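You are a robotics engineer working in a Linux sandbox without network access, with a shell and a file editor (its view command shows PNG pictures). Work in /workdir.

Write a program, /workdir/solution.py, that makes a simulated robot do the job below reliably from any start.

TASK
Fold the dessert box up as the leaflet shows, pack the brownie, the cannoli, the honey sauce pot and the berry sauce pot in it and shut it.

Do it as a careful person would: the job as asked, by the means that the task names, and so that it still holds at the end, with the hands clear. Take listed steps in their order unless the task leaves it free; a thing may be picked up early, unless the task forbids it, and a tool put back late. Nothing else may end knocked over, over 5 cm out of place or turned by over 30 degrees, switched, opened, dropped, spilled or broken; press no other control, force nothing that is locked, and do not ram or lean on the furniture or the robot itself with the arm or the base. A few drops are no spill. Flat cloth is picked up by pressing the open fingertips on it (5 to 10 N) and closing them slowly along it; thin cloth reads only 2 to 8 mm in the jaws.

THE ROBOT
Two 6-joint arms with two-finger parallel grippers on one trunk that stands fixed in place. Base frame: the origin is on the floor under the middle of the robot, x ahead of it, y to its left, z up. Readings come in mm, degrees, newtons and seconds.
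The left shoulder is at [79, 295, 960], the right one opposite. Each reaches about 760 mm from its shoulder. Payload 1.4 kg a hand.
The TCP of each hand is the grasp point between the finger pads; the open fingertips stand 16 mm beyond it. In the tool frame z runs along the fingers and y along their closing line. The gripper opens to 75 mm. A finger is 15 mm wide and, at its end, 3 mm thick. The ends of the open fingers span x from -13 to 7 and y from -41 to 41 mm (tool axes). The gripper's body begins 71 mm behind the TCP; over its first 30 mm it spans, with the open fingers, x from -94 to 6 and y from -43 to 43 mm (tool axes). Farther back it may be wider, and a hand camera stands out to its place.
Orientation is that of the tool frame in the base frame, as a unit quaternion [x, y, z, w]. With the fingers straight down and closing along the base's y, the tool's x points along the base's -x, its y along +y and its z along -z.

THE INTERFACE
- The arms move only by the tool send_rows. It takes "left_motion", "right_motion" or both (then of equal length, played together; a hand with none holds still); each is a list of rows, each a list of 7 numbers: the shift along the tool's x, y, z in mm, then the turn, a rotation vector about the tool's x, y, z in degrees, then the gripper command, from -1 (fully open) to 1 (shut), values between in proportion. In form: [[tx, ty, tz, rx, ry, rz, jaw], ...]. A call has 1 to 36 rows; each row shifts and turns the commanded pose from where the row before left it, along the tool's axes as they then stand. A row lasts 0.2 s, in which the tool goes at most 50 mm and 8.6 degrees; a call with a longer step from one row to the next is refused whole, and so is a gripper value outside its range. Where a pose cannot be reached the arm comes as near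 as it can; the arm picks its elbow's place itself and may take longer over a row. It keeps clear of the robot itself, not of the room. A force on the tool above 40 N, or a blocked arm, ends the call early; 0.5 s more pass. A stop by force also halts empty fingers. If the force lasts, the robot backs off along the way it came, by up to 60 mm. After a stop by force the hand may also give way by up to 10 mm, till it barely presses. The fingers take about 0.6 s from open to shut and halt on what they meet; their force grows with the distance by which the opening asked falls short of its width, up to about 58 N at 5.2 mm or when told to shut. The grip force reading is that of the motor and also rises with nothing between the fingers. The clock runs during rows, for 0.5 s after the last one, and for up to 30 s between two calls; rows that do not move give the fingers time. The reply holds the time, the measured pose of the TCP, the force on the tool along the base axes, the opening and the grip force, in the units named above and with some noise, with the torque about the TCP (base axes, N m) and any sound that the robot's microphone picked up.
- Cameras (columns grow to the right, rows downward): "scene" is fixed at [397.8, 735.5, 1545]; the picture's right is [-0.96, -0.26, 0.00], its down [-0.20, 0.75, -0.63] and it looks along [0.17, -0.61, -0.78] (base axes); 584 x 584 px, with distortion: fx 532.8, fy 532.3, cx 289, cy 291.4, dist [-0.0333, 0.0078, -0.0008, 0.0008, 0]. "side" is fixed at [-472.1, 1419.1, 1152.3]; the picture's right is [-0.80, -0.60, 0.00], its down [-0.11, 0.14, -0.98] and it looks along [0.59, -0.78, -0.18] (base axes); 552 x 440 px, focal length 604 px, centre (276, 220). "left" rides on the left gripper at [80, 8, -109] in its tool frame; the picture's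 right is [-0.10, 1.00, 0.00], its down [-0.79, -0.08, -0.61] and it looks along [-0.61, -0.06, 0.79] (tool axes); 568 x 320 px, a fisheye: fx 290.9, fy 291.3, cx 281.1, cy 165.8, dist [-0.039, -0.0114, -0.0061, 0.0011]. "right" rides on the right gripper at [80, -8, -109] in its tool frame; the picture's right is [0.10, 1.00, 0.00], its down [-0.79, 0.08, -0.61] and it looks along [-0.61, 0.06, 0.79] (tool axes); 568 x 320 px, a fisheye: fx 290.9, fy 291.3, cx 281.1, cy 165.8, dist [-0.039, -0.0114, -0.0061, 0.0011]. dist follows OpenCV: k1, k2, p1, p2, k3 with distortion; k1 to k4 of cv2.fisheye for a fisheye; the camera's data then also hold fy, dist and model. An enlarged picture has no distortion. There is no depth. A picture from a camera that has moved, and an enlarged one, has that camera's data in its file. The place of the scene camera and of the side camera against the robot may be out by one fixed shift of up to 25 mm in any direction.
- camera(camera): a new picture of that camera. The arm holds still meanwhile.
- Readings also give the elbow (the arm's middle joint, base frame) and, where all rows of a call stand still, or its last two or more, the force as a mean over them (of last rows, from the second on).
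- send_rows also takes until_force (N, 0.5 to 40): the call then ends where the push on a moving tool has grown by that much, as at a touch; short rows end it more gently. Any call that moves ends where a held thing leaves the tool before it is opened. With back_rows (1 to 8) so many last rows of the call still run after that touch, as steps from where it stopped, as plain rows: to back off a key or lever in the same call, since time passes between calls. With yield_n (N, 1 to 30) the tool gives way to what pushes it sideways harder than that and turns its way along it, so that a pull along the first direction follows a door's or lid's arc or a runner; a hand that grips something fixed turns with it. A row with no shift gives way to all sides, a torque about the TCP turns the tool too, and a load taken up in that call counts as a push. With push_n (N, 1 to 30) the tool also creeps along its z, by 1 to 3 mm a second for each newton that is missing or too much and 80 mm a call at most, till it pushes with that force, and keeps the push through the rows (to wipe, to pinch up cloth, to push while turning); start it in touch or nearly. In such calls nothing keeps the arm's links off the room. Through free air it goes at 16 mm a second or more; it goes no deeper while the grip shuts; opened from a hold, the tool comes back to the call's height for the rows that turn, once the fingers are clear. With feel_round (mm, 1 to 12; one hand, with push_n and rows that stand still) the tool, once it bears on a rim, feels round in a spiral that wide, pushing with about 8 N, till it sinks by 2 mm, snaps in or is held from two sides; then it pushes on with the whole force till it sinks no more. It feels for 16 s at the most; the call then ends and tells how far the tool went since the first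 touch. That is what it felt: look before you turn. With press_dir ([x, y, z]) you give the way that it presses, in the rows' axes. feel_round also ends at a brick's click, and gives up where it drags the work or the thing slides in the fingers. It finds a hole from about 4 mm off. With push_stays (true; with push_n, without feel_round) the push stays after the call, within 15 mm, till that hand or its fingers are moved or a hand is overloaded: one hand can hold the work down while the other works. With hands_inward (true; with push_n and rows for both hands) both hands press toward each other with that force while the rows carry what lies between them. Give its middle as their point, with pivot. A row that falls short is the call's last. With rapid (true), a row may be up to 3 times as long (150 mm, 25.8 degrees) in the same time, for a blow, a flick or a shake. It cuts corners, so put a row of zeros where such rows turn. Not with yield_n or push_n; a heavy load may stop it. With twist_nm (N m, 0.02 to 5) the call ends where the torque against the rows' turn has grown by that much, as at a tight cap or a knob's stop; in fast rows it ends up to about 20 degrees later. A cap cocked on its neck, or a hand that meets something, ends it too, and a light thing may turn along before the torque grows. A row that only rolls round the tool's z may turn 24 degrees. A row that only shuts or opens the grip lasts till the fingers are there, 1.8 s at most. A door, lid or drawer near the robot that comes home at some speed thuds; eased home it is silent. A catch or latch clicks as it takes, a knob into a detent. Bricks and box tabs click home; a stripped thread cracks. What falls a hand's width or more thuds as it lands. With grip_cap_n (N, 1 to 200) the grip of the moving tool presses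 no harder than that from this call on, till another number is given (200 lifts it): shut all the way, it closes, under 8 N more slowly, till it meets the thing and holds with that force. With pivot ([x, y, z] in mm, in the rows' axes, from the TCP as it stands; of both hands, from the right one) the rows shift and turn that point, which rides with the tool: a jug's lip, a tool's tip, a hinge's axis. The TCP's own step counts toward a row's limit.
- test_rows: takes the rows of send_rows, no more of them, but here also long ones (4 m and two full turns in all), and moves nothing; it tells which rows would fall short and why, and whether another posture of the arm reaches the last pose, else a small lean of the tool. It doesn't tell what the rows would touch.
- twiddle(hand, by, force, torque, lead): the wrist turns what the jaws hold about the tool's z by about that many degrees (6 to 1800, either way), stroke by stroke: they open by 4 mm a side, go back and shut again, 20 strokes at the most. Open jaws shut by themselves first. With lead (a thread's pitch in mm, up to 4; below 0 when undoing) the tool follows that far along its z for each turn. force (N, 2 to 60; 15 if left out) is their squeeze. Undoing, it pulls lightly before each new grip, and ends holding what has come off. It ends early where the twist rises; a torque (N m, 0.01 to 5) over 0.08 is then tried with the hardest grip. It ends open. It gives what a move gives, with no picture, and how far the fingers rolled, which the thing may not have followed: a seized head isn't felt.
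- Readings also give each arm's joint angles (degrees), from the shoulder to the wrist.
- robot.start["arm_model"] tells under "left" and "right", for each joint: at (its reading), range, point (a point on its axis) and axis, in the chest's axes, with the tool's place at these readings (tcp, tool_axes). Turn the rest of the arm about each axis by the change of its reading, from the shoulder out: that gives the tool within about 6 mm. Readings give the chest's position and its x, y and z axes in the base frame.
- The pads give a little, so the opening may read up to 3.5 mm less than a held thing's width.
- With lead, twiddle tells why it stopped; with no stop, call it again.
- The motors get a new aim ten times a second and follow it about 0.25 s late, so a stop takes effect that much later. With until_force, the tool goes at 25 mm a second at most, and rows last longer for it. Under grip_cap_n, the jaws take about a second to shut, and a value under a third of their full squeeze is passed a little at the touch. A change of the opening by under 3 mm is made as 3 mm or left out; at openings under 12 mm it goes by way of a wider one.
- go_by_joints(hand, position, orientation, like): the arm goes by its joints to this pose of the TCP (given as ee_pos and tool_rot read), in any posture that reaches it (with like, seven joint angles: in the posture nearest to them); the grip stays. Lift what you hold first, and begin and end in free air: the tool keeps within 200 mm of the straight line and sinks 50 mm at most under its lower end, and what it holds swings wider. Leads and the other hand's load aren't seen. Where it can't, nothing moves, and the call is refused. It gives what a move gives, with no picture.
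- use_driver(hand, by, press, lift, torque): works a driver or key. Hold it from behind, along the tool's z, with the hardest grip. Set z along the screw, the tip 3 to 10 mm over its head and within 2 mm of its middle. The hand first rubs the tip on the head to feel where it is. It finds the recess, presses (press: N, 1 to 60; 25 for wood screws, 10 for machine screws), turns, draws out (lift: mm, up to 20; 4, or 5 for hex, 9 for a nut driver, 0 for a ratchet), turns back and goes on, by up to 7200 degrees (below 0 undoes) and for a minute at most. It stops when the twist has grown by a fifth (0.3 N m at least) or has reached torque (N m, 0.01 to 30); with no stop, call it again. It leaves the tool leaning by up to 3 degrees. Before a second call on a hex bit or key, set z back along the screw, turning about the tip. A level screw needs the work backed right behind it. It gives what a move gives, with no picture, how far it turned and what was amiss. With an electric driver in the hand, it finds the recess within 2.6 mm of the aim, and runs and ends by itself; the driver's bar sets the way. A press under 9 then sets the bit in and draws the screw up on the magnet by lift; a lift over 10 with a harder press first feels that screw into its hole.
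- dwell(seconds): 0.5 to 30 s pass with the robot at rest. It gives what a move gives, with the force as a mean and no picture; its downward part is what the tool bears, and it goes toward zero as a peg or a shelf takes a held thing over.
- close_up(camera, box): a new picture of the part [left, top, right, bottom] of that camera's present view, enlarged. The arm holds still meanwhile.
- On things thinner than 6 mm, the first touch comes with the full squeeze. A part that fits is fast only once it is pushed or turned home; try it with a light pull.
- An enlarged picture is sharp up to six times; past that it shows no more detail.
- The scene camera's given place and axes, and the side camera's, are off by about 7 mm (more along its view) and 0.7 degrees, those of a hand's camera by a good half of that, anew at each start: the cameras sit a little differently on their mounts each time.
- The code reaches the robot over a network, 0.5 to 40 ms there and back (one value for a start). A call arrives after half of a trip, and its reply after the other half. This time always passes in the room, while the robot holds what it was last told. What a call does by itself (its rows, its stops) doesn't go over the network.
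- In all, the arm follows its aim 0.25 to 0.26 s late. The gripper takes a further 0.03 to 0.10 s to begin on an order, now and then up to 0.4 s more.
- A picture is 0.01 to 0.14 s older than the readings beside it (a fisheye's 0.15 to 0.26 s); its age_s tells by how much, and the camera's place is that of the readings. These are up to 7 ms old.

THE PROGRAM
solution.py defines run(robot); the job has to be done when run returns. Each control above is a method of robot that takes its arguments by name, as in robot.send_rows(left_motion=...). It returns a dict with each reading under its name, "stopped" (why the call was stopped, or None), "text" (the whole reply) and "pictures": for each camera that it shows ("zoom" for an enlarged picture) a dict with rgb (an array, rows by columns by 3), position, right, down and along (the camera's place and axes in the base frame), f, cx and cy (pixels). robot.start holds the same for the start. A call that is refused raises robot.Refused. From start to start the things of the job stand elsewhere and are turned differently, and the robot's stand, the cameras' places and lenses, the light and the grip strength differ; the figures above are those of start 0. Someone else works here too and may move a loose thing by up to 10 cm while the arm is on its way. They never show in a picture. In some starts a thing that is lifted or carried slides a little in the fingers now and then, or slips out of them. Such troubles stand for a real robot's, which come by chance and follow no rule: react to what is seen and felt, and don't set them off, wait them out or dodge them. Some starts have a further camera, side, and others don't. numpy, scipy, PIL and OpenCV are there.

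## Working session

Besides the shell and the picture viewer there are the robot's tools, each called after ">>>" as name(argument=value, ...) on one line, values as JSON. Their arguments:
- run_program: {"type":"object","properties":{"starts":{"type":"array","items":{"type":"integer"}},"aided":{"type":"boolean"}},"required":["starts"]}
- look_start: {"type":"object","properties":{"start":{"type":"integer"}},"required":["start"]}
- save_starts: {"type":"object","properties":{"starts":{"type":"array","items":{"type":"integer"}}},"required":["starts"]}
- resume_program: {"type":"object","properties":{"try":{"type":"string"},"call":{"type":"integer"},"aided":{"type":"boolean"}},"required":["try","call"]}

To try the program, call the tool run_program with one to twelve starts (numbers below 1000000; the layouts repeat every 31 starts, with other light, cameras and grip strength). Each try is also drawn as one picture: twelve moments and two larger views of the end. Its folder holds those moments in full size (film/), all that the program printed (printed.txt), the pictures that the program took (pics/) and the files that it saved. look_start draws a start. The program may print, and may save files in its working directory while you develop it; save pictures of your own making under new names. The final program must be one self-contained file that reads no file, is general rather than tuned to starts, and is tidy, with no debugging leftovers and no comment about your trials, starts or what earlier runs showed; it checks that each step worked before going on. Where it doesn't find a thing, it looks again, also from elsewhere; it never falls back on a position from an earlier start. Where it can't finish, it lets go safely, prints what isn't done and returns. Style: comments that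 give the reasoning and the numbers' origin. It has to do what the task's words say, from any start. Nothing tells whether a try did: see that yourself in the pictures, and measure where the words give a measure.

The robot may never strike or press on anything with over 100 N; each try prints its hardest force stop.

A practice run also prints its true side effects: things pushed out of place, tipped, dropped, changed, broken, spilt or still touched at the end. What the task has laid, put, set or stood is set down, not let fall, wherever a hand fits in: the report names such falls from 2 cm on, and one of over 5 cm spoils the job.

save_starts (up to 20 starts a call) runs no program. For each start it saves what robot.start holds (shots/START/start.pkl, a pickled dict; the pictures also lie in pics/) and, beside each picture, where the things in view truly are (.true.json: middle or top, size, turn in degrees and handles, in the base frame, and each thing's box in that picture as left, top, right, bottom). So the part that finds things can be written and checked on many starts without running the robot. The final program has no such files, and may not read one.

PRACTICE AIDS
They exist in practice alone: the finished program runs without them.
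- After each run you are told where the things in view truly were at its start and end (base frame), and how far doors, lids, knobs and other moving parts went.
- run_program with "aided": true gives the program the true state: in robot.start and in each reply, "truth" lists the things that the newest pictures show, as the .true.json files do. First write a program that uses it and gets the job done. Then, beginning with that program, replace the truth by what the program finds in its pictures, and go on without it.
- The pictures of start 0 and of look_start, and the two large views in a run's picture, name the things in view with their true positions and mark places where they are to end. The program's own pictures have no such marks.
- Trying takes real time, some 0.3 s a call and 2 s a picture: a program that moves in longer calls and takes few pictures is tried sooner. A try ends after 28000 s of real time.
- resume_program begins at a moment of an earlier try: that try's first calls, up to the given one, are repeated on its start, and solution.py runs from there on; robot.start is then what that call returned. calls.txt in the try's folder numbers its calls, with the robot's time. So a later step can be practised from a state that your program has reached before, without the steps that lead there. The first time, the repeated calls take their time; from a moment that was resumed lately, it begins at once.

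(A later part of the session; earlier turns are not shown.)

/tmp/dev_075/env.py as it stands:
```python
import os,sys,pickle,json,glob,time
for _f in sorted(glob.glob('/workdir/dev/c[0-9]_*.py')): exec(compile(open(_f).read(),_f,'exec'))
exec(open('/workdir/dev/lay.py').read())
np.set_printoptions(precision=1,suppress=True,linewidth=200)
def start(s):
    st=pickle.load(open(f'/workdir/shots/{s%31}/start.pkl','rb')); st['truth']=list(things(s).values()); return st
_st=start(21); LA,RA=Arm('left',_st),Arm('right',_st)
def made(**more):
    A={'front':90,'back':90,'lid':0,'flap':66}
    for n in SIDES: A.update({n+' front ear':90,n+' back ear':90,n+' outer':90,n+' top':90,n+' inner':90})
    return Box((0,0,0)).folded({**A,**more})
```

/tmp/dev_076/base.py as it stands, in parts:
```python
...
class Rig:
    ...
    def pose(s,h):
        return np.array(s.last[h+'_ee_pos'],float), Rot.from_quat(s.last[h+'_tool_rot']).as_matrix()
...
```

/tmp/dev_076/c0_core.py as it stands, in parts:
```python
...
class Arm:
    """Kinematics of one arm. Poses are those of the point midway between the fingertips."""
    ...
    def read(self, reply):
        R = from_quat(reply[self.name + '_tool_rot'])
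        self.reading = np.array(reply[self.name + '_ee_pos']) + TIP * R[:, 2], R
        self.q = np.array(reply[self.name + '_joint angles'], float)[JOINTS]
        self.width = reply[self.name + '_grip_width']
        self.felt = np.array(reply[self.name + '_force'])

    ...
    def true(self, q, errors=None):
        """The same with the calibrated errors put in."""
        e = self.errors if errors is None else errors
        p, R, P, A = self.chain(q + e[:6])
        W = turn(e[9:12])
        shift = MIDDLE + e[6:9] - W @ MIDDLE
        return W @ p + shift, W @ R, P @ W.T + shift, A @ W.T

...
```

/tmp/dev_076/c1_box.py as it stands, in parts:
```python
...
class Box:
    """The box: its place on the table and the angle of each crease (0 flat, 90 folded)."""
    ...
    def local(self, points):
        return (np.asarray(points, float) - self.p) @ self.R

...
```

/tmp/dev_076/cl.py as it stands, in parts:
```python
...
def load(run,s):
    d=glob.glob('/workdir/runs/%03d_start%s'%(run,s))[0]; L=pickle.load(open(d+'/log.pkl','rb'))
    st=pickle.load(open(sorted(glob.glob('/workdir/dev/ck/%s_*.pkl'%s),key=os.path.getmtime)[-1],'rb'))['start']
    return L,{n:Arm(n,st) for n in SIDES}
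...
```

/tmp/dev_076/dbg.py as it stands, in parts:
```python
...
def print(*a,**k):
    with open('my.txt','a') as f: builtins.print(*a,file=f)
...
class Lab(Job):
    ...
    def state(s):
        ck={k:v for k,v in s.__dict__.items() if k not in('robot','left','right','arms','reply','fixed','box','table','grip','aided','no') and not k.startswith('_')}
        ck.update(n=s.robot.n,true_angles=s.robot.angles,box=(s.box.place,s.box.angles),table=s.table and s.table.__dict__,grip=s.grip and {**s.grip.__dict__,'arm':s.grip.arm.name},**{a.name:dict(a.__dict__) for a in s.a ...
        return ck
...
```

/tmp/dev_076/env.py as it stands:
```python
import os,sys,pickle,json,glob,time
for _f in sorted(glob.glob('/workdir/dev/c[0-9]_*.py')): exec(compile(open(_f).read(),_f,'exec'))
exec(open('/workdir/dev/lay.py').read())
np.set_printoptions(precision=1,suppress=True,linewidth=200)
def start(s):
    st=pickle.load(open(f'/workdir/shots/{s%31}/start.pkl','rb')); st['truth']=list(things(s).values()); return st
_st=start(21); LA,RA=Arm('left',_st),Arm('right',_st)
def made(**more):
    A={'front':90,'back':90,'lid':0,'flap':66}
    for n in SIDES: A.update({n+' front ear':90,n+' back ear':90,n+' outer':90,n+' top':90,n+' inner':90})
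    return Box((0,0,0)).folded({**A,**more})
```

View /tmp/a.png

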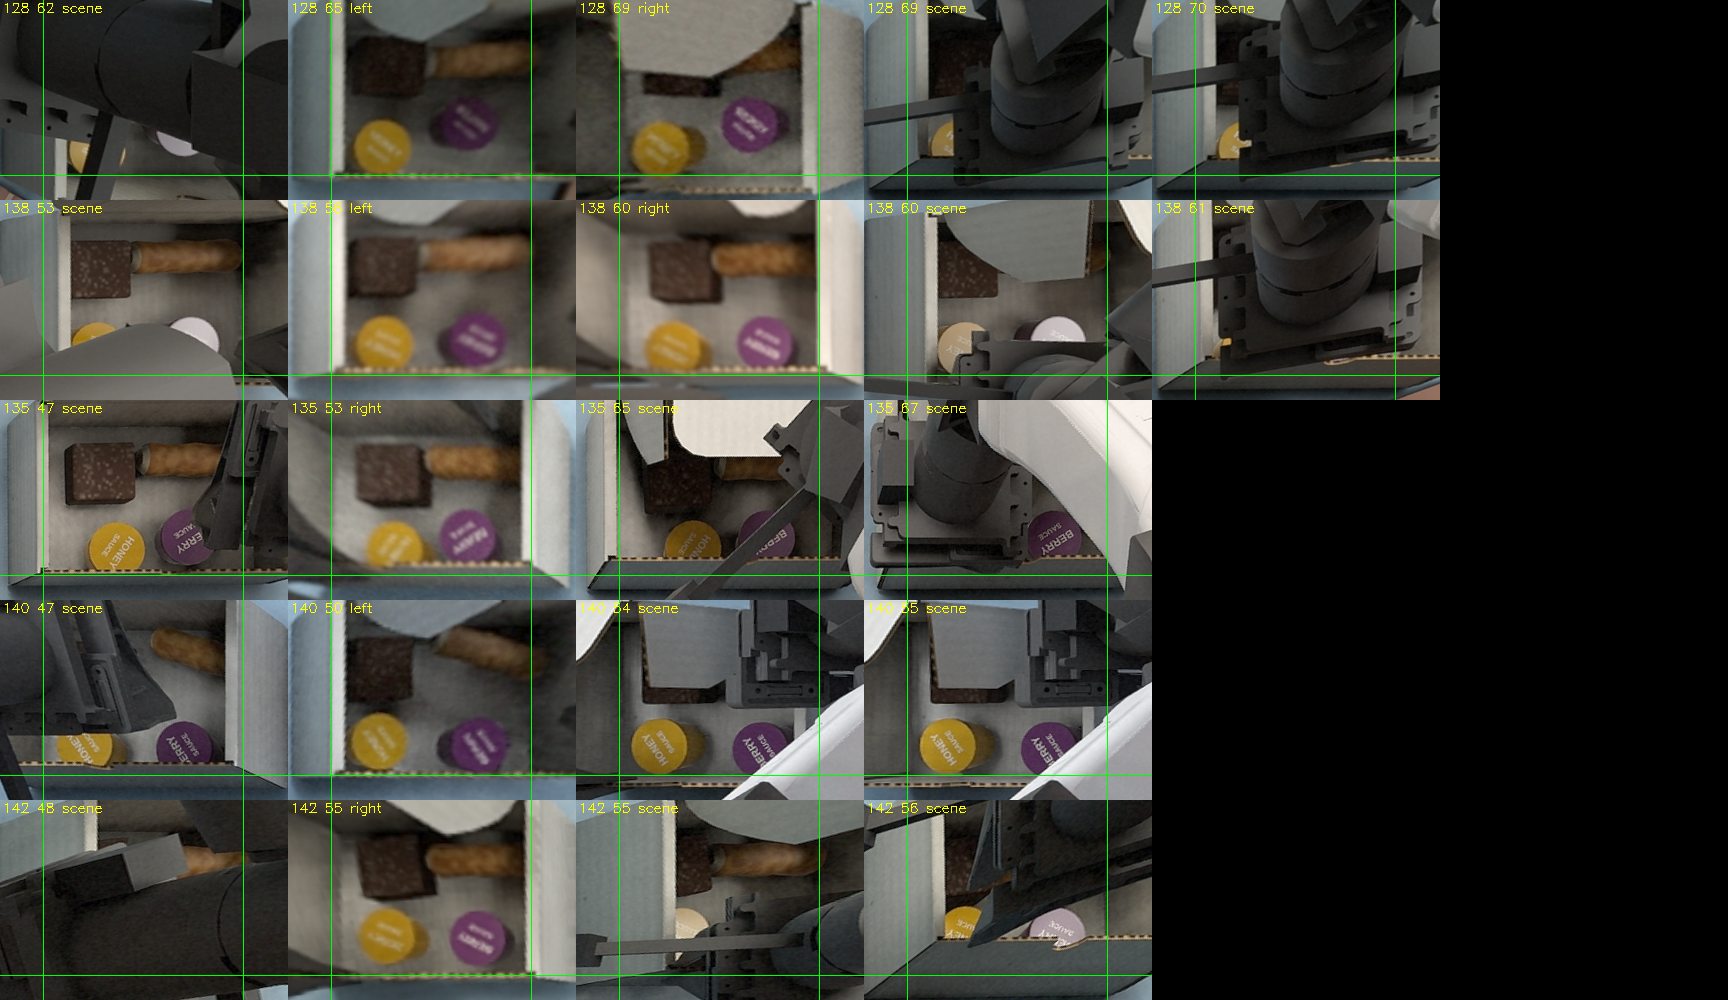

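View /tmp/b.png

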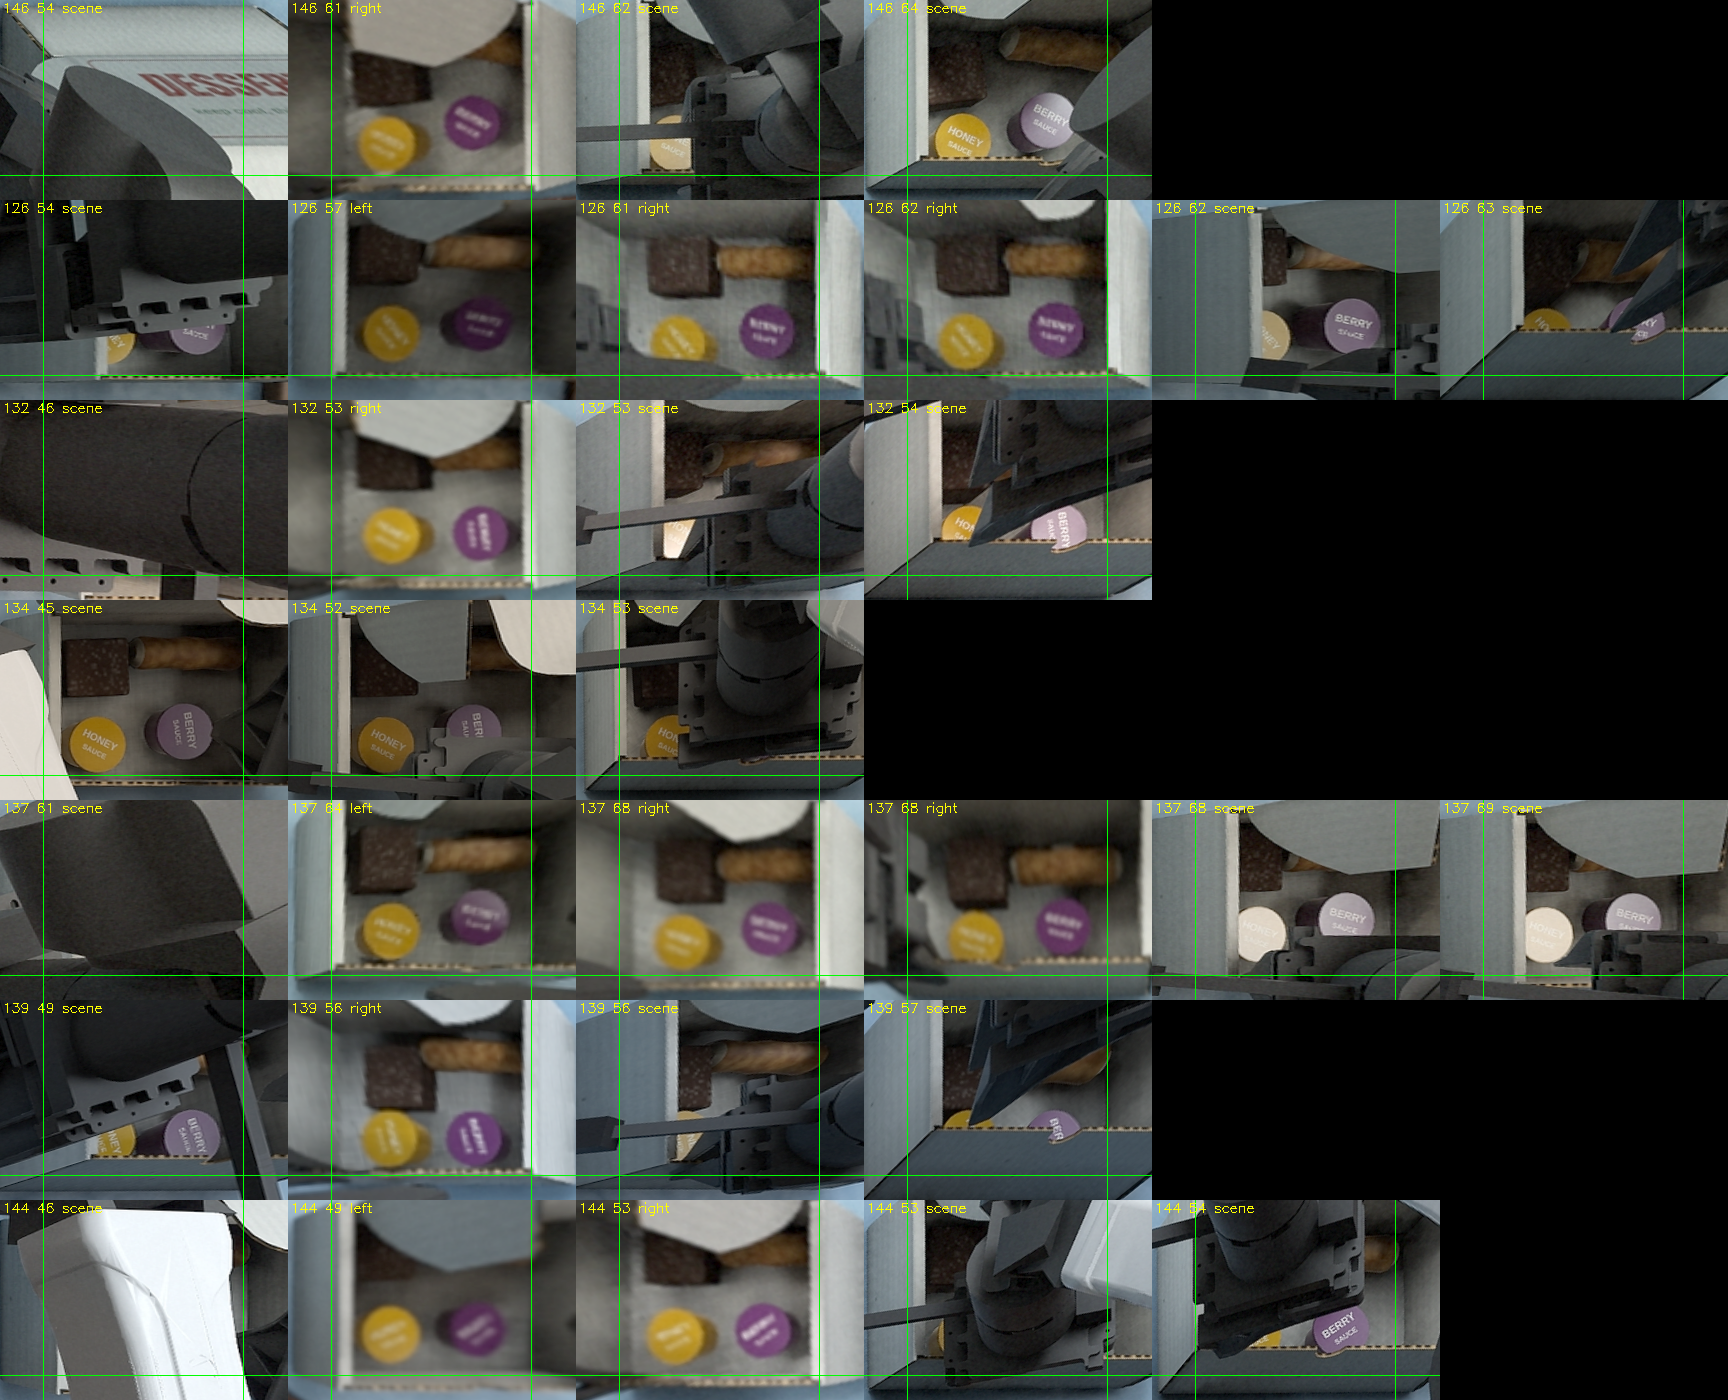

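```bash
cd /workdir; sed -n '/def plan_pack/,/def plan_wing\|def fold_wing/p' dev/c6_job.py | head -170; sed -n '/    def attempt/,/    def take/p' dev/c6_job.py | head -110; cat > /tmp/lg3.py <<'E'
exec(open('/workdir/dev/env.py').read())
import pickle,glob
np.set_printoptions(precision=0,suppress=True,linewidth=220)
H=dict(zip((128,138,135,140,142,146,126,132,134,137,139,144),zip((-38,-37.6,-40,-37,-30,-34,-33,-28,-35,-32,-31,-29),(-19,-34,-30,-39,-31,-18,-22,-26,-25,-18,-31,-25),(27,25,21,21,27,23,29,33,27,27,19,37))))
for s in H:
    log=pickle.load(open(f'/workdir/runs/076_start{s}/log.pkl','rb')); st=pickle.load(open(f'/workdir/runs/076_start{s}/state.pkl','rb'))
    out=[]; prev=None
    for e in log:
        if any(w[0] in('pack','put','set_down','place') for w in e['where']) and prev:
          for nm in ('left','right'):
            w0,w1=prev['r'][nm+'_grip_width'],e['r'][nm+'_grip_width']
            if w1>w0+3 and w0>15:
                arm=Arm(nm,st['start']); arm.read(prev['r']); arm.goal,arm.force,arm.gap,arm.errors=prev['arms'][nm]
                b=Box(e['believed']); p,R=arm.pose(); l=b.local(p); g=b.local(arm.true(arm.goal)[0])
                if abs(l[0])<64 and abs(l[1])<90 and l[2]<40:
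                    y=b.R.T@R[:,1]; out.append('%s at %s goal %s turn %.0f'%(nm[0],b.local(p-6.5*R[:,2]),b.local(arm.true(arm.goal)[0]-6.5*R[:,2]),np.degrees(np.arctan(-y[0]/y[1]))))
        prev=e
    print(s,'seen h,b,br',H[s],*out,sep=' | ')
E
python3 /tmp/lg3.py
```

```text
    def plan_packing(self, box, _):
        plans = []
        for name in WARES.keys() - self.packed:
            plans += [self.plan_drop(name, box), self.plan_pick(name, *self.wares[name], box)]
        return min(plans, key=lambda plan: plan.score)

    def plan_pick(self, name, foot, yaw, box):
        """Tilted much as the thing will be set down. The cannoli's long side and a side of the
        brownie lie along `heading`."""
        arm, away = self.right, azimuth(foot - self.right.points[0])
        if name == 'cannoli':
            options = [(abs(lean + 16) / 5 + abs(tilt - 12) / 10, (heading, tilt, lean))
                       for heading in (yaw, yaw + 180) for lean in (-8, -16, -24, -30) for tilt in (0, 12, 24)]
        elif name == 'brownie':
            options = [(abs(tilt - 32) / 4, (yaw + 90 * k, tilt, 0)) for k in range(4) for tilt in (24, 32, 40)]
        else:
            options = [(abs(tilt - 17) / 4 + abs(aside) / 30, (away + aside, tilt, 0))
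                       for aside in (0, -30, 30, -60, 60, -90, 90) for tilt in (7, 17, 27, 35)]
        others = [ware_balls(other, *self.wares[other]) for other in WARES.keys() - self.packed - {name}]
        for balls in others:
            options = [(price + crowding(arm, clasp(foot, *o, WARES[name].gap), lambda p: (cdist(p, balls[:, :3]) - balls[:, 3]).min(1)), o)
                       for price, o in options]
        return self.choose(arm, options, lambda o: [clasp(foot + up * Z, *o, 70) for up in (75, 0)], None, [box], things=False)

    def pick(self, name):
        """Take a thing up, having seen it twice on the way down; returns the hand's tilt."""
        arm, ware, gap = self.right, WARES[name], WARES[name].gap
        option, planned = self.best(self.plan_pick(name, *self.wares[name], self.box)), self.wares[name][1]

        def at(up, gap):
            foot, heading = self.wares[name]
            return clasp(foot + up * Z, option[0] + (heading - planned + 45) % 90 - 45, *option[1:], gap)
        self.park(self.left)
        self.travel(arm, drawn_back(at(0, gap), 85))
        for back in (85, 45):
            self.move({arm: [drawn_back(at(0, gap), back)]}, 100, wait=1)
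            if not self.spot(name, self.look(arm), self.wares[name][0], 22, 0.62 if name == 'cannoli' else 0.7):
                raise Failed('the %s is not where it was' % name)
        self.move({arm: [at(24, gap)]}, 100)
        self.settle(arm)
        self.move({arm: [at(4, gap)]}, 60)
        self.settle(arm)
        self.move({arm: [at(0, gap)]}, 30)
        self.move({arm: [at(0, 0)]}, wait=9, grip_cap_n=ware.squeeze)
        if not ware.width - 9 < arm.width < ware.width + 9:
            raise Failed('the jaws are %.0f mm wide on the %s' % (arm.width, name))
        arm.load = ware_balls(name, -17 * Z, 0)
        self.way_back = [at(80, 0), at(0, 0)]
        self.move({arm: self.way_back[:1]}, 100)
        return option[1]

    def pack(self, name):
        """Before the first thing, and after a try that failed, the things are sought anew."""
        arm, ware = self.right, WARES[name]
        if self.places or not self.packed:
            self.release()
            self.find(WARES.keys() - self.packed)
            self.arrange(FOR_PACKING, self.plan_packing)
        try:
            tilt = self.pick(name)
            turned = self.plan_drop(name, self.box, tilt).option or 0
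            width, (above, *way, low, down) = arm.width, pack_path(self.box, name, tilt, 0, turned)
            self.travel(arm, above)
            self.settle(arm)
            if arm.width < ware.width - 9:
                raise Failed('the %s has slipped out' % name)
        except Failed as why:
            if len(arm.load) and ('left the tool' in str(why) or arm.width < ware.width - 9):
                arm.load = arm.load[:0]
                if (np.abs(self.box.tip(arm)[:2]) < (45, 75)).all():
                    print('the %s has slipped out over the box' % name)
                    self.packed.add(name)
            raise
        self.packed.add(name)       # from here on, it can only come down in the box
        try:
            for path, speed in ((way, 80), ([low], 50)):
                self.move({arm: path}, speed)
                self.settle(arm)
            self.move({arm: [down, (down[0] - 2 * Z, *down[1:])]}, 25, wait=1)
        except Failed as why:
            print('setting the %s down: %s' % (name, why))
        arm.load, (p, R) = arm.load[:0], arm.true(arm.goal)[:2]
        self.move({arm: [(p + up * Z, R, width + 11) for up in (0.5, 1, 1.5, 2)]}, 25, wait=1)
        higher = [step for step in [(down[0] + 25 * Z, down[1]), *way] if step[0][2] > p[2] + 10]
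        self.move({arm: [(p, R, width + 11) for p, R, *_ in higher + [above]]}, 90)

    # ------------------------------------------------------------ the lid

    def plan_wing(self, arm, box, beside):
    def attempt(self, action, creases):
        """Do something, then look at the creases that it may have changed."""
        self.options, self.places = self.tries.setdefault(repr(action), ([], []))
        try:
            action()
            if self.grip and self.grip.arm.width < 1:
                raise Failed('the box has slipped out of the hand')
        except Failed as why:
            print('trying again:', why)
            self.free_hands()
        if self.table:
            self.sense(creases)
            self.places.append(self.box.place)

    def until(self, done, action, *creases, tries=6):
        for count in range(tries + 1):
            if done(count):
                return
            if count < tries:
                self.attempt(action, creases)
        raise Failed('it did not take in %d tries' % tries)

    def folds(self, crease, least):
        """The pictures give an angle to a few degrees, so each further try earns some benefit of doubt."""
        return lambda count: self.box.angles[crease] >= least - 2 * max(count - 1, 0)

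    def expect(self, angles):
        self.box = self.box.folded(angles)

    def free_hands(self):
        """Put back what is being carried, and draw back each hand that does not hold the box."""
        if self.grip and self.grip.arm.width < 1:
            self.grip = None
        for arm in self.arms if self.table else []:
            try:
                if len(arm.load):
                    self.travel(arm, self.way_back[0])
                    self.move({arm: self.way_back[1:]}, 60)
                near = resting(arm).to_box(self.box) < 20 or arm.pose()[0][2] < TABLE + 60
                if near and not (self.grip and self.grip.arm is arm):
                    self.let_go(arm, min(75, arm.width + 20) if arm.width > 1 else 0)
            except Failed as why:
                print('drawing back:', why)
            arm.load = arm.load[:0]
        if self.grip and self.box.tip(self.grip.arm)[2] > self.grip.height + 25:      # it has the box tipped
            self.move({self.grip.arm: [self.grip.pose(self.box, 90, 3)]}, 60, persist=True)

    def best(self, plan):
        if plan.score < -25:
            raise Failed('no posture keeps clear')
        self.options += map(repr, plan.option if isinstance(plan.option, list) else [plan.option])
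        return plan.option

    def beside(self, arm):
        return resting(self.other(arm))

    # ------------------------------------------------------------ holding and sliding the box

    def take(self, grip):
128 | seen h,b,br | (-38, -19, 27) | r at [28. 34. 13.] goal [30. 36. 14.] turn -0 | r at [ 36. -31.  21.] goal [ 32. -36.  12.] turn 89 | r at [-31.  34.  10.] goal [-29.  35.  14.] turn 0 | r at [-24. -34.  19.] goal [-29. -35.  14.] turn 0
138 | seen h,b,br | (-37.6, -34, 25) | r at [28. 34. 11.] goal [30. 36. 14.] turn -0 | r at [ 35. -34.  16.] goal [ 32. -36.  12.] turn 90 | r at [-28.  38.  13.] goal [-29.  35.  14.] turn -0 | r at [-27. -36.  19.] goal [-29. -35.  14.] turn 0
135 | seen h,b,br | (-40, -30, 21) | r at [28. 35. 12.] goal [30. 36. 14.] turn 0 | r at [ 31. -37.  14.] goal [ 32. -36.  12.] turn 90 | r at [-34.  30.   8.] goal [-29.  35.  14.] turn 0 | r at [-30. -36.  11.] goal [-29. -35.  14.] turn -0
140 | seen h,b,br | (-37, -39, 21) | r at [30. 35. 15.] goal [30. 36. 14.] turn -0 | r at [ 45. -33.  23.] goal [ 32. -36.  12.] turn 89 | r at [-24.  35.  16.] goal [-29.  35.  14.] turn 0 | r at [-34. -38.  11.] goal [-29. -35.  14.] turn 0
142 | seen h,b,br | (-30, -31, 27) | r at [32. 37. 14.] goal [30. 36. 14.] turn 0 | r at [ 31. -36.  14.] goal [ 32. -36.  12.] turn 90 | r at [-28.  36.  16.] goal [-29.  35.  14.] turn -0 | r at [-30. -37.  12.] goal [-29. -35.  14.] turn 0
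146 | seen h,b,br | (-34, -18, 23) | r at [34. 35. 18.] goal [30. 36. 14.] turn -0 | r at [ 44. -37.  31.] goal [ 32. -36.  12.] turn 90 | r at [-33.  35.  14.] goal [-29.  35.  14.] turn 0 | r at [-29. -35.  17.] goal [-29. -35.  14.] turn -0
126 | seen h,b,br | (-33, -22, 29) | r at [30. 35. 13.] goal [30. 36. 14.] turn 0 | r at [ 34. -37.  16.] goal [ 32. -36.  12.] turn 89 | r at [-31.  33.  12.] goal [-29.  35.  14.] turn -0 | r at [-32. -36.  14.] goal [-29. -35.  14.] turn 0
132 | seen h,b,br | (-28, -26, 33) | r at [30. 37. 14.] goal [30. 36. 14.] turn 0 | r at [ 37. -37.  19.] goal [ 32. -36.  12.] turn 89 | r at [-31.  34.  13.] goal [-29.  35.  14.] turn 0 | r at [-31. -37.  12.] goal [-29. -35.  14.] turn 0
134 | seen h,b,br | (-35, -25, 27) | r at [30. 35. 14.] goal [30. 36. 14.] turn 0 | r at [ 36. -35.  18.] goal [ 32. -36.  12.] turn 89 | r at [-26.  38.  16.] goal [-29.  35.  14.] turn 0 | r at [-27. -32.  16.] goal [-29. -35.  14.] turn 0
137 | seen h,b,br | (-32, -18, 27) | r at [29. 33. 13.] goal [30. 36. 14.] turn -0 | r at [ 35. -34.  14.] goal [ 32. -36.  12.] turn 90 | r at [-30.  34.  16.] goal [-29.  35.  14.] turn 0 | r at [-31. -37.  14.] goal [-29. -35.  14.] turn -0
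139 | seen h,b,br | (-31, -31, 19) | r at [30. 39. 20.] goal [30. 36. 14.] turn 0 | r at [ 37. -32.  18.] goal [ 32. -36.  12.] turn 89 | r at [-30.  33.  11.] goal [-29.  35.  14.] turn 0 | r at [-29. -34.  15.] goal [-29. -35.  14.] turn 0
144 | seen h,b,br | (-29, -25, 37) | r at [34. 37. 17.] goal [30. 36. 14.] turn 0 | r at [ 37. -36.  20.] goal [ 32. -36.  12.] turn 89 | r at [-31.  33.  13.] goal [-29.  35.  14.] turn 0 | r at [-29. -37.  12.] goal [-29. -35.  14.] turn 0
```

```bash
cd /workdir; sed -n '/    def arrange(/,/^    def [a-z_]*(self.*):$/p' dev/c6_job.py | head -40; sed -n '/    def site(/,/    def route/p' dev/c3_plan.py | head -50; sed -n '/    def choose(/,/    def site/p' dev/c3_plan.py | head -50;  sed -n '/def plan_drop/,/def plan_packing/p' dev/c6_job.py; grep -n "^FOR_\|^class Job" -A1 dev/c6_job.py; sed -n '/^class Job/,/def attempt/p' dev/c6_job.py; sed -n '/def approach/,/def spot/p' dev/c5_see.py | head -30; sed -n 69,84p runs/076_start135/my.txt; cat > /tmp/lg4.py <<'E'
exec(open('/workdir/dev/env.py').read())
import pickle
np.set_printoptions(precision=0,suppress=True,linewidth=220)
for s in (135,132):
    log=pickle.load(open(f'/workdir/runs/076_start{s}/log.pkl','rb')); st=pickle.load(open(f'/workdir/runs/076_start{s}/state.pkl','rb')); arm=Arm('left',st['start'])
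    for e in [e for e in log if e['where'][0][0]=='lower_lid' or e['where'][0][0]=='bear' and e['where'][1][0]=='lower_lid'][:14]:
        arm.read(e['r']); arm.goal,arm.force,arm.gap,arm.errors=e['arms']['left']; b=Box(e['believed'])
        print(s,e['n'],round(e['bangles']['lid']),round(e['bangles']['flap']),'at',b.local(arm.pose()[0]),'goal',b.local(arm.true(arm.goal)[0]),'F',arm.force[:3]@b.R,'felt',arm.felt@b.R)
E
python3 /tmp/lg4.py
```

```text
    def arrange(self, liked, work, holder=None, wall='front', angle=90):
        """Get the box to a place where `work(box, beside)` finds a good plan. There it is pressed
        on the table by the holder's pinch, or left to stand."""
        kept = self.grip if self.grip and (self.grip.arm, self.grip.wall) == (holder, wall) else None
        pinches = holder and grips(holder, wall, self.box)

        def rate(box):
            def held(grip):
                return [grip.pose(box, 90, 20)] + ([] if kept else [grip.approach(box)[1], grip.pose(box, lift=55)])
            if kept:
                hold = self.choose(holder, [(0, kept)], held)
                return min(hold.score, work(box, hold.sweep).score) if hold.score > -30 else hold.score, kept
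            plan = work(box, None)
            if not holder or plan.score < -30:
                return plan.score, None
            if self.packed:     # folding a wing takes the lid forward
                box = box.folded({'lid': max(box.angles['lid'], 2)})
            hold = self.choose(holder, pinches, held, plan.sweep, [box], UPPER)
            return min(plan.score, hold.score), hold.option
        place, grip = self.site(np.array(liked), rate)
        if not holder:
            return self.bring(place)
        if not kept:
            self.release()
            if self.plan_fetch([(0, grip)], self.route(place)).score < 0:
                self.bring(place)
            self.take(grip)
        far = np.abs(place - self.box.place).max() > 1
        if far:
            self.carry(self.route(place))
        if far or not kept or abs(self.box.angles['front'] - angle) > 5 or not holder.force.any():
            self.move({holder: [grip.pose(self.box, angle, 19)]}, 60, wait=1)
            self.expect({'front': angle})
            self.sense()

    # ------------------------------------------------------------ front wall and back wall

    def plan_stroke(self, arm, box, out, thumbs, tops):
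    def site(self, liked, rate):
        """The best place for the box near the liked one, and the option that `rate` gave there.
        The box stays where it is if that will do."""
        stride = np.array([15, 20, 6])
        places = np.array([self.box.place] + [liked + stride * v for v in product(range(-4, 7), range(-6, 10), range(-5, 6))])
        price = 0.7 * np.linalg.norm((places - liked) / stride, axis=1)
        price[0] = -8
        for tried in self.places[1:]:
            price += 20 * (np.linalg.norm((places - tried) / stride, axis=1) < 2)
        hope, enough = np.full(len(places), 12.0), 12.0
        best, rated = (-np.inf, None, None), 0
        while rated < 60:
            i = (hope - price).argmax()
            if hope[i] - price[i] <= best[0] + 1:
                break
            score, option = self.table.room_for(self.box.at(places[i])) - 10, None
            steep = 25
            if score - price[i] > best[0] + 1 and score > -12:
                reached, option = rate(self.box.at(places[i]))
                steep = steep if score < reached else 8
                score, rated = min(score, enough, max(reached, -30)), rated + 1
                if reached > -30 and score - price[i] > best[0]:
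                    best = score - price[i], places[i], option
            # A place is hardly much better than its neighbour, which spares rating most of them.
            hope = np.minimum(hope, score + steep * np.linalg.norm((places - places[i]) / stride, axis=1))
            hope[i] = -np.inf
        if best[1] is None:
            raise Failed('no place for the box is in reach')
        return best[1:]

    def route(self, place):
    def choose(self, arm, options, path, beside=None, boxes=(), panels=PANELS, things=True):
        """The best of these (price, option) pairs: its path keeps farthest from the joints' limits,
        the room, the other arm (`beside`) and these panels of the boxes. A score of 0 means just clear."""
        best = Plan(-np.inf, None, None)
        options = [(price + 5 * self.options.count(repr(option)), option) for price, option in options]
        for price, option in sorted(options, key=lambda pair: pair[0]):
            if AMPLE - price <= best.score:
                break
            steps = follow(arm, path(option))
            if steps is None:
                continue
            sweep = Sweep(arm, steps)
            score = min(AMPLE, 2 * (sweep.room - 6), sweep.to_room(things and self.table))
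            if beside and score - price > best.score:
                score = min(score, sweep.to_arm(beside))
            for box in boxes:
                if score - price > best.score:
                    score = min(score, sweep.to_box(box, panels, 4) + (10 if len(boxes) == 1 else 0))
            if score - price > best.score:
                best = Plan(score - price, option, sweep)
        return best

    def site(self, liked, rate):
    def plan_drop(self, name, box, tilt=15):
        """A round pot may be set down turned any way."""
        options = [(a / 6, a) for a in ((0, 15, 30) if 'pot' in name else (0, 8) if name == 'brownie' else (0,))]
        return self.choose(self.right, options, partial(pack_path, box, name, tilt, WARES[name].width + 10), None, [box], UPPER)

    def plan_packing(self, box, _):
7:FOR_BACK = 385, 146, 50
8:FOR_FLAP = {'right': (420, 215, -4), 'left': (410, 90, 10)}
9:FOR_ROLL = {'right': (410, 130, 5), 'left': (410, 90, 10)}
10:FOR_PACKING = 415, 70, 15
11:FOR_WING = {'right': (420, 110, -5), 'left': (410, 90, 10)}
12:FOR_SHUTTING = 435, 110, -20
13-
--
15:class Job(Looker):
16-
class Job(Looker):

    def __init__(self, robot):
        super().__init__(robot)
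        self.packed, self.way_back = set(), []
        self.tries = {}     # of each step: the options and places tried so far
        self.snagged = 0    # how often a side flap has caught on a wing of the lid
        self.dips = {'front': DIP, 'flap': DIP}
        self.firm = {'left': 1.0, 'right': 0.0}     # the push on each wing; the left one comes first

    # ------------------------------------------------------------ trying, and trying again

    def attempt(self, action, creases):
    def approach(self, arm, pose):
        """Travel to a pose by the box, and make sure that nobody has moved the box meanwhile."""
        self.travel(arm, pose)
        believed = self.box
        self.sense(stay=True)
        if np.linalg.norm(self.box.place - believed.place) > 15:
            raise Failed('the box has been moved')
        self.box = believed

    def spot(self, name, view, middle, reach, least, taken=()):
# lowering the lid t815
  site (435,110,-20) 12/87 n2
  55 release (432,113,-19) off(-3,4,1)    
  57 attempt (432,112,-19) off(0,-1,0)  lid=15    call 496 t849
  59 attempt (432,112,-19) off(0,0,0)  lid=15    call 509 t869
  site (435,70,-20) 12/69 n1
  60 approach (435,145,-26) off(3,32,-7)    
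trying again: the box has been moved
  61 attempt (438,154,-23) off(3,10,2)  lid=17    call 516 t881
  site (435,70,-20) 12/69 n1
  63 release (430,81,-19) off(-5,11,1)  tuck=64   
  65 attempt (451,81,-21) off(22,0,-2)  lid=20    call 541 t924
  site (435,110,-32) 12/73 n1
  67 release (434,105,-32) off(0,-4,0)  tuck=63   
  69 attempt (446,98,-31) off(11,-7,0)  lid=21    call 563 t964
# shutting the lid t964
135 488 1 67 at [ 58.   2. 211.] goal [ 59.  -0. 214.] F [0. 0. 0.] felt [7. 1. 2.]
135 489 1 67 at [ 59.  -0. 215.] goal [ 59.  -0. 214.] F [0. 0. 0.] felt [7. 1. 1.]
135 490 1 67 at [ 54.  -0. 202.] goal [ 53.   0. 201.] F [0. 0. 0.] felt [6. 2. 2.]
135 491 1 67 at [ 49.   2. 195.] goal [ 51.   0. 201.] F [ 1. -0. -7.] felt [5. 1. 6.]
135 492 1 67 at [-57.   4. 105.] goal [-65.   0. 107.] F [ 3.  0. -3.] felt [-0.  2.  4.]
135 493 1 67 at [-58.   3. 104.] goal [-65.   0. 107.] F [ 3.  0. -3.] felt [0. 1. 3.]
135 494 1 67 at [-29.   6. 198.] goal [-28.   0. 200.] F [0. 0. 0.] felt [ 0. -1. -4.]
135 500 15 73 at [ 20.   3. 205.] goal [ 20.   0. 207.] F [0. 0. 0.] felt [-0.  1.  3.]
135 501 15 73 at [ 21.   3. 206.] goal [ 20.   0. 207.] F [0. 0. 0.] felt [7. 0. 2.]
135 502 15 73 at [ 20.  -1. 206.] goal [ 20.   0. 207.] F [0. 0. 0.] felt [6. 1. 1.]
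135 503 15 73 at [ 19.  -2. 191.] goal [ 20.   0. 193.] F [0. 0. 0.] felt [-1.  1.  2.]
135 504 15 73 at [ 11.  -2. 182.] goal [ 17.   0. 192.] F [ 4.  0. -9.] felt [2. 0. 4.]
135 505 15 73 at [-60.   0. 105.] goal [-65.   0. 107.] F [ 3. -0. -3.] felt [-0.  2.  3.]
135 506 15 73 at [-60.  -0. 105.] goal [-65.   0. 107.] F [ 3. -0. -3.] felt [1. 1. 2.]
132 490 -2 57 at [ 68.   1. 211.] goal [ 70.  -0. 214.] F [0. 0. 0.] felt [8. 0. 2.]
132 491 -2 57 at [ 69.   1. 210.] goal [ 70.  -0. 214.] F [0. 0. 0.] felt [7. 0. 1.]
132 492 -2 57 at [ 69.  -1. 214.] goal [ 70.  -0. 214.] F [0. 0. 0.] felt [ 3. -1. -1.]
132 493 -2 57 at [ 62.  -2. 204.] goal [ 62.  -0. 203.] F [0. 0. 0.] felt [ 9. -0.  2.]
132 494 -2 57 at [ 55.   0. 193.] goal [ 60.   0. 203.] F [ 1.  0. -7.] felt [6. 0. 6.]
132 495 -2 57 at [-57.   3. 107.] goal [-65.   0. 107.] F [ 3. -0. -3.] felt [-1. -1.  5.]
132 496 -2 57 at [-57.   3. 106.] goal [-65.   0. 107.] F [ 3. -0. -3.] felt [-1. -0.  5.]
132 497 -2 57 at [-29.   2. 197.] goal [-28.  -0. 200.] F [0. 0. 0.] felt [-0.  1. -3.]
```

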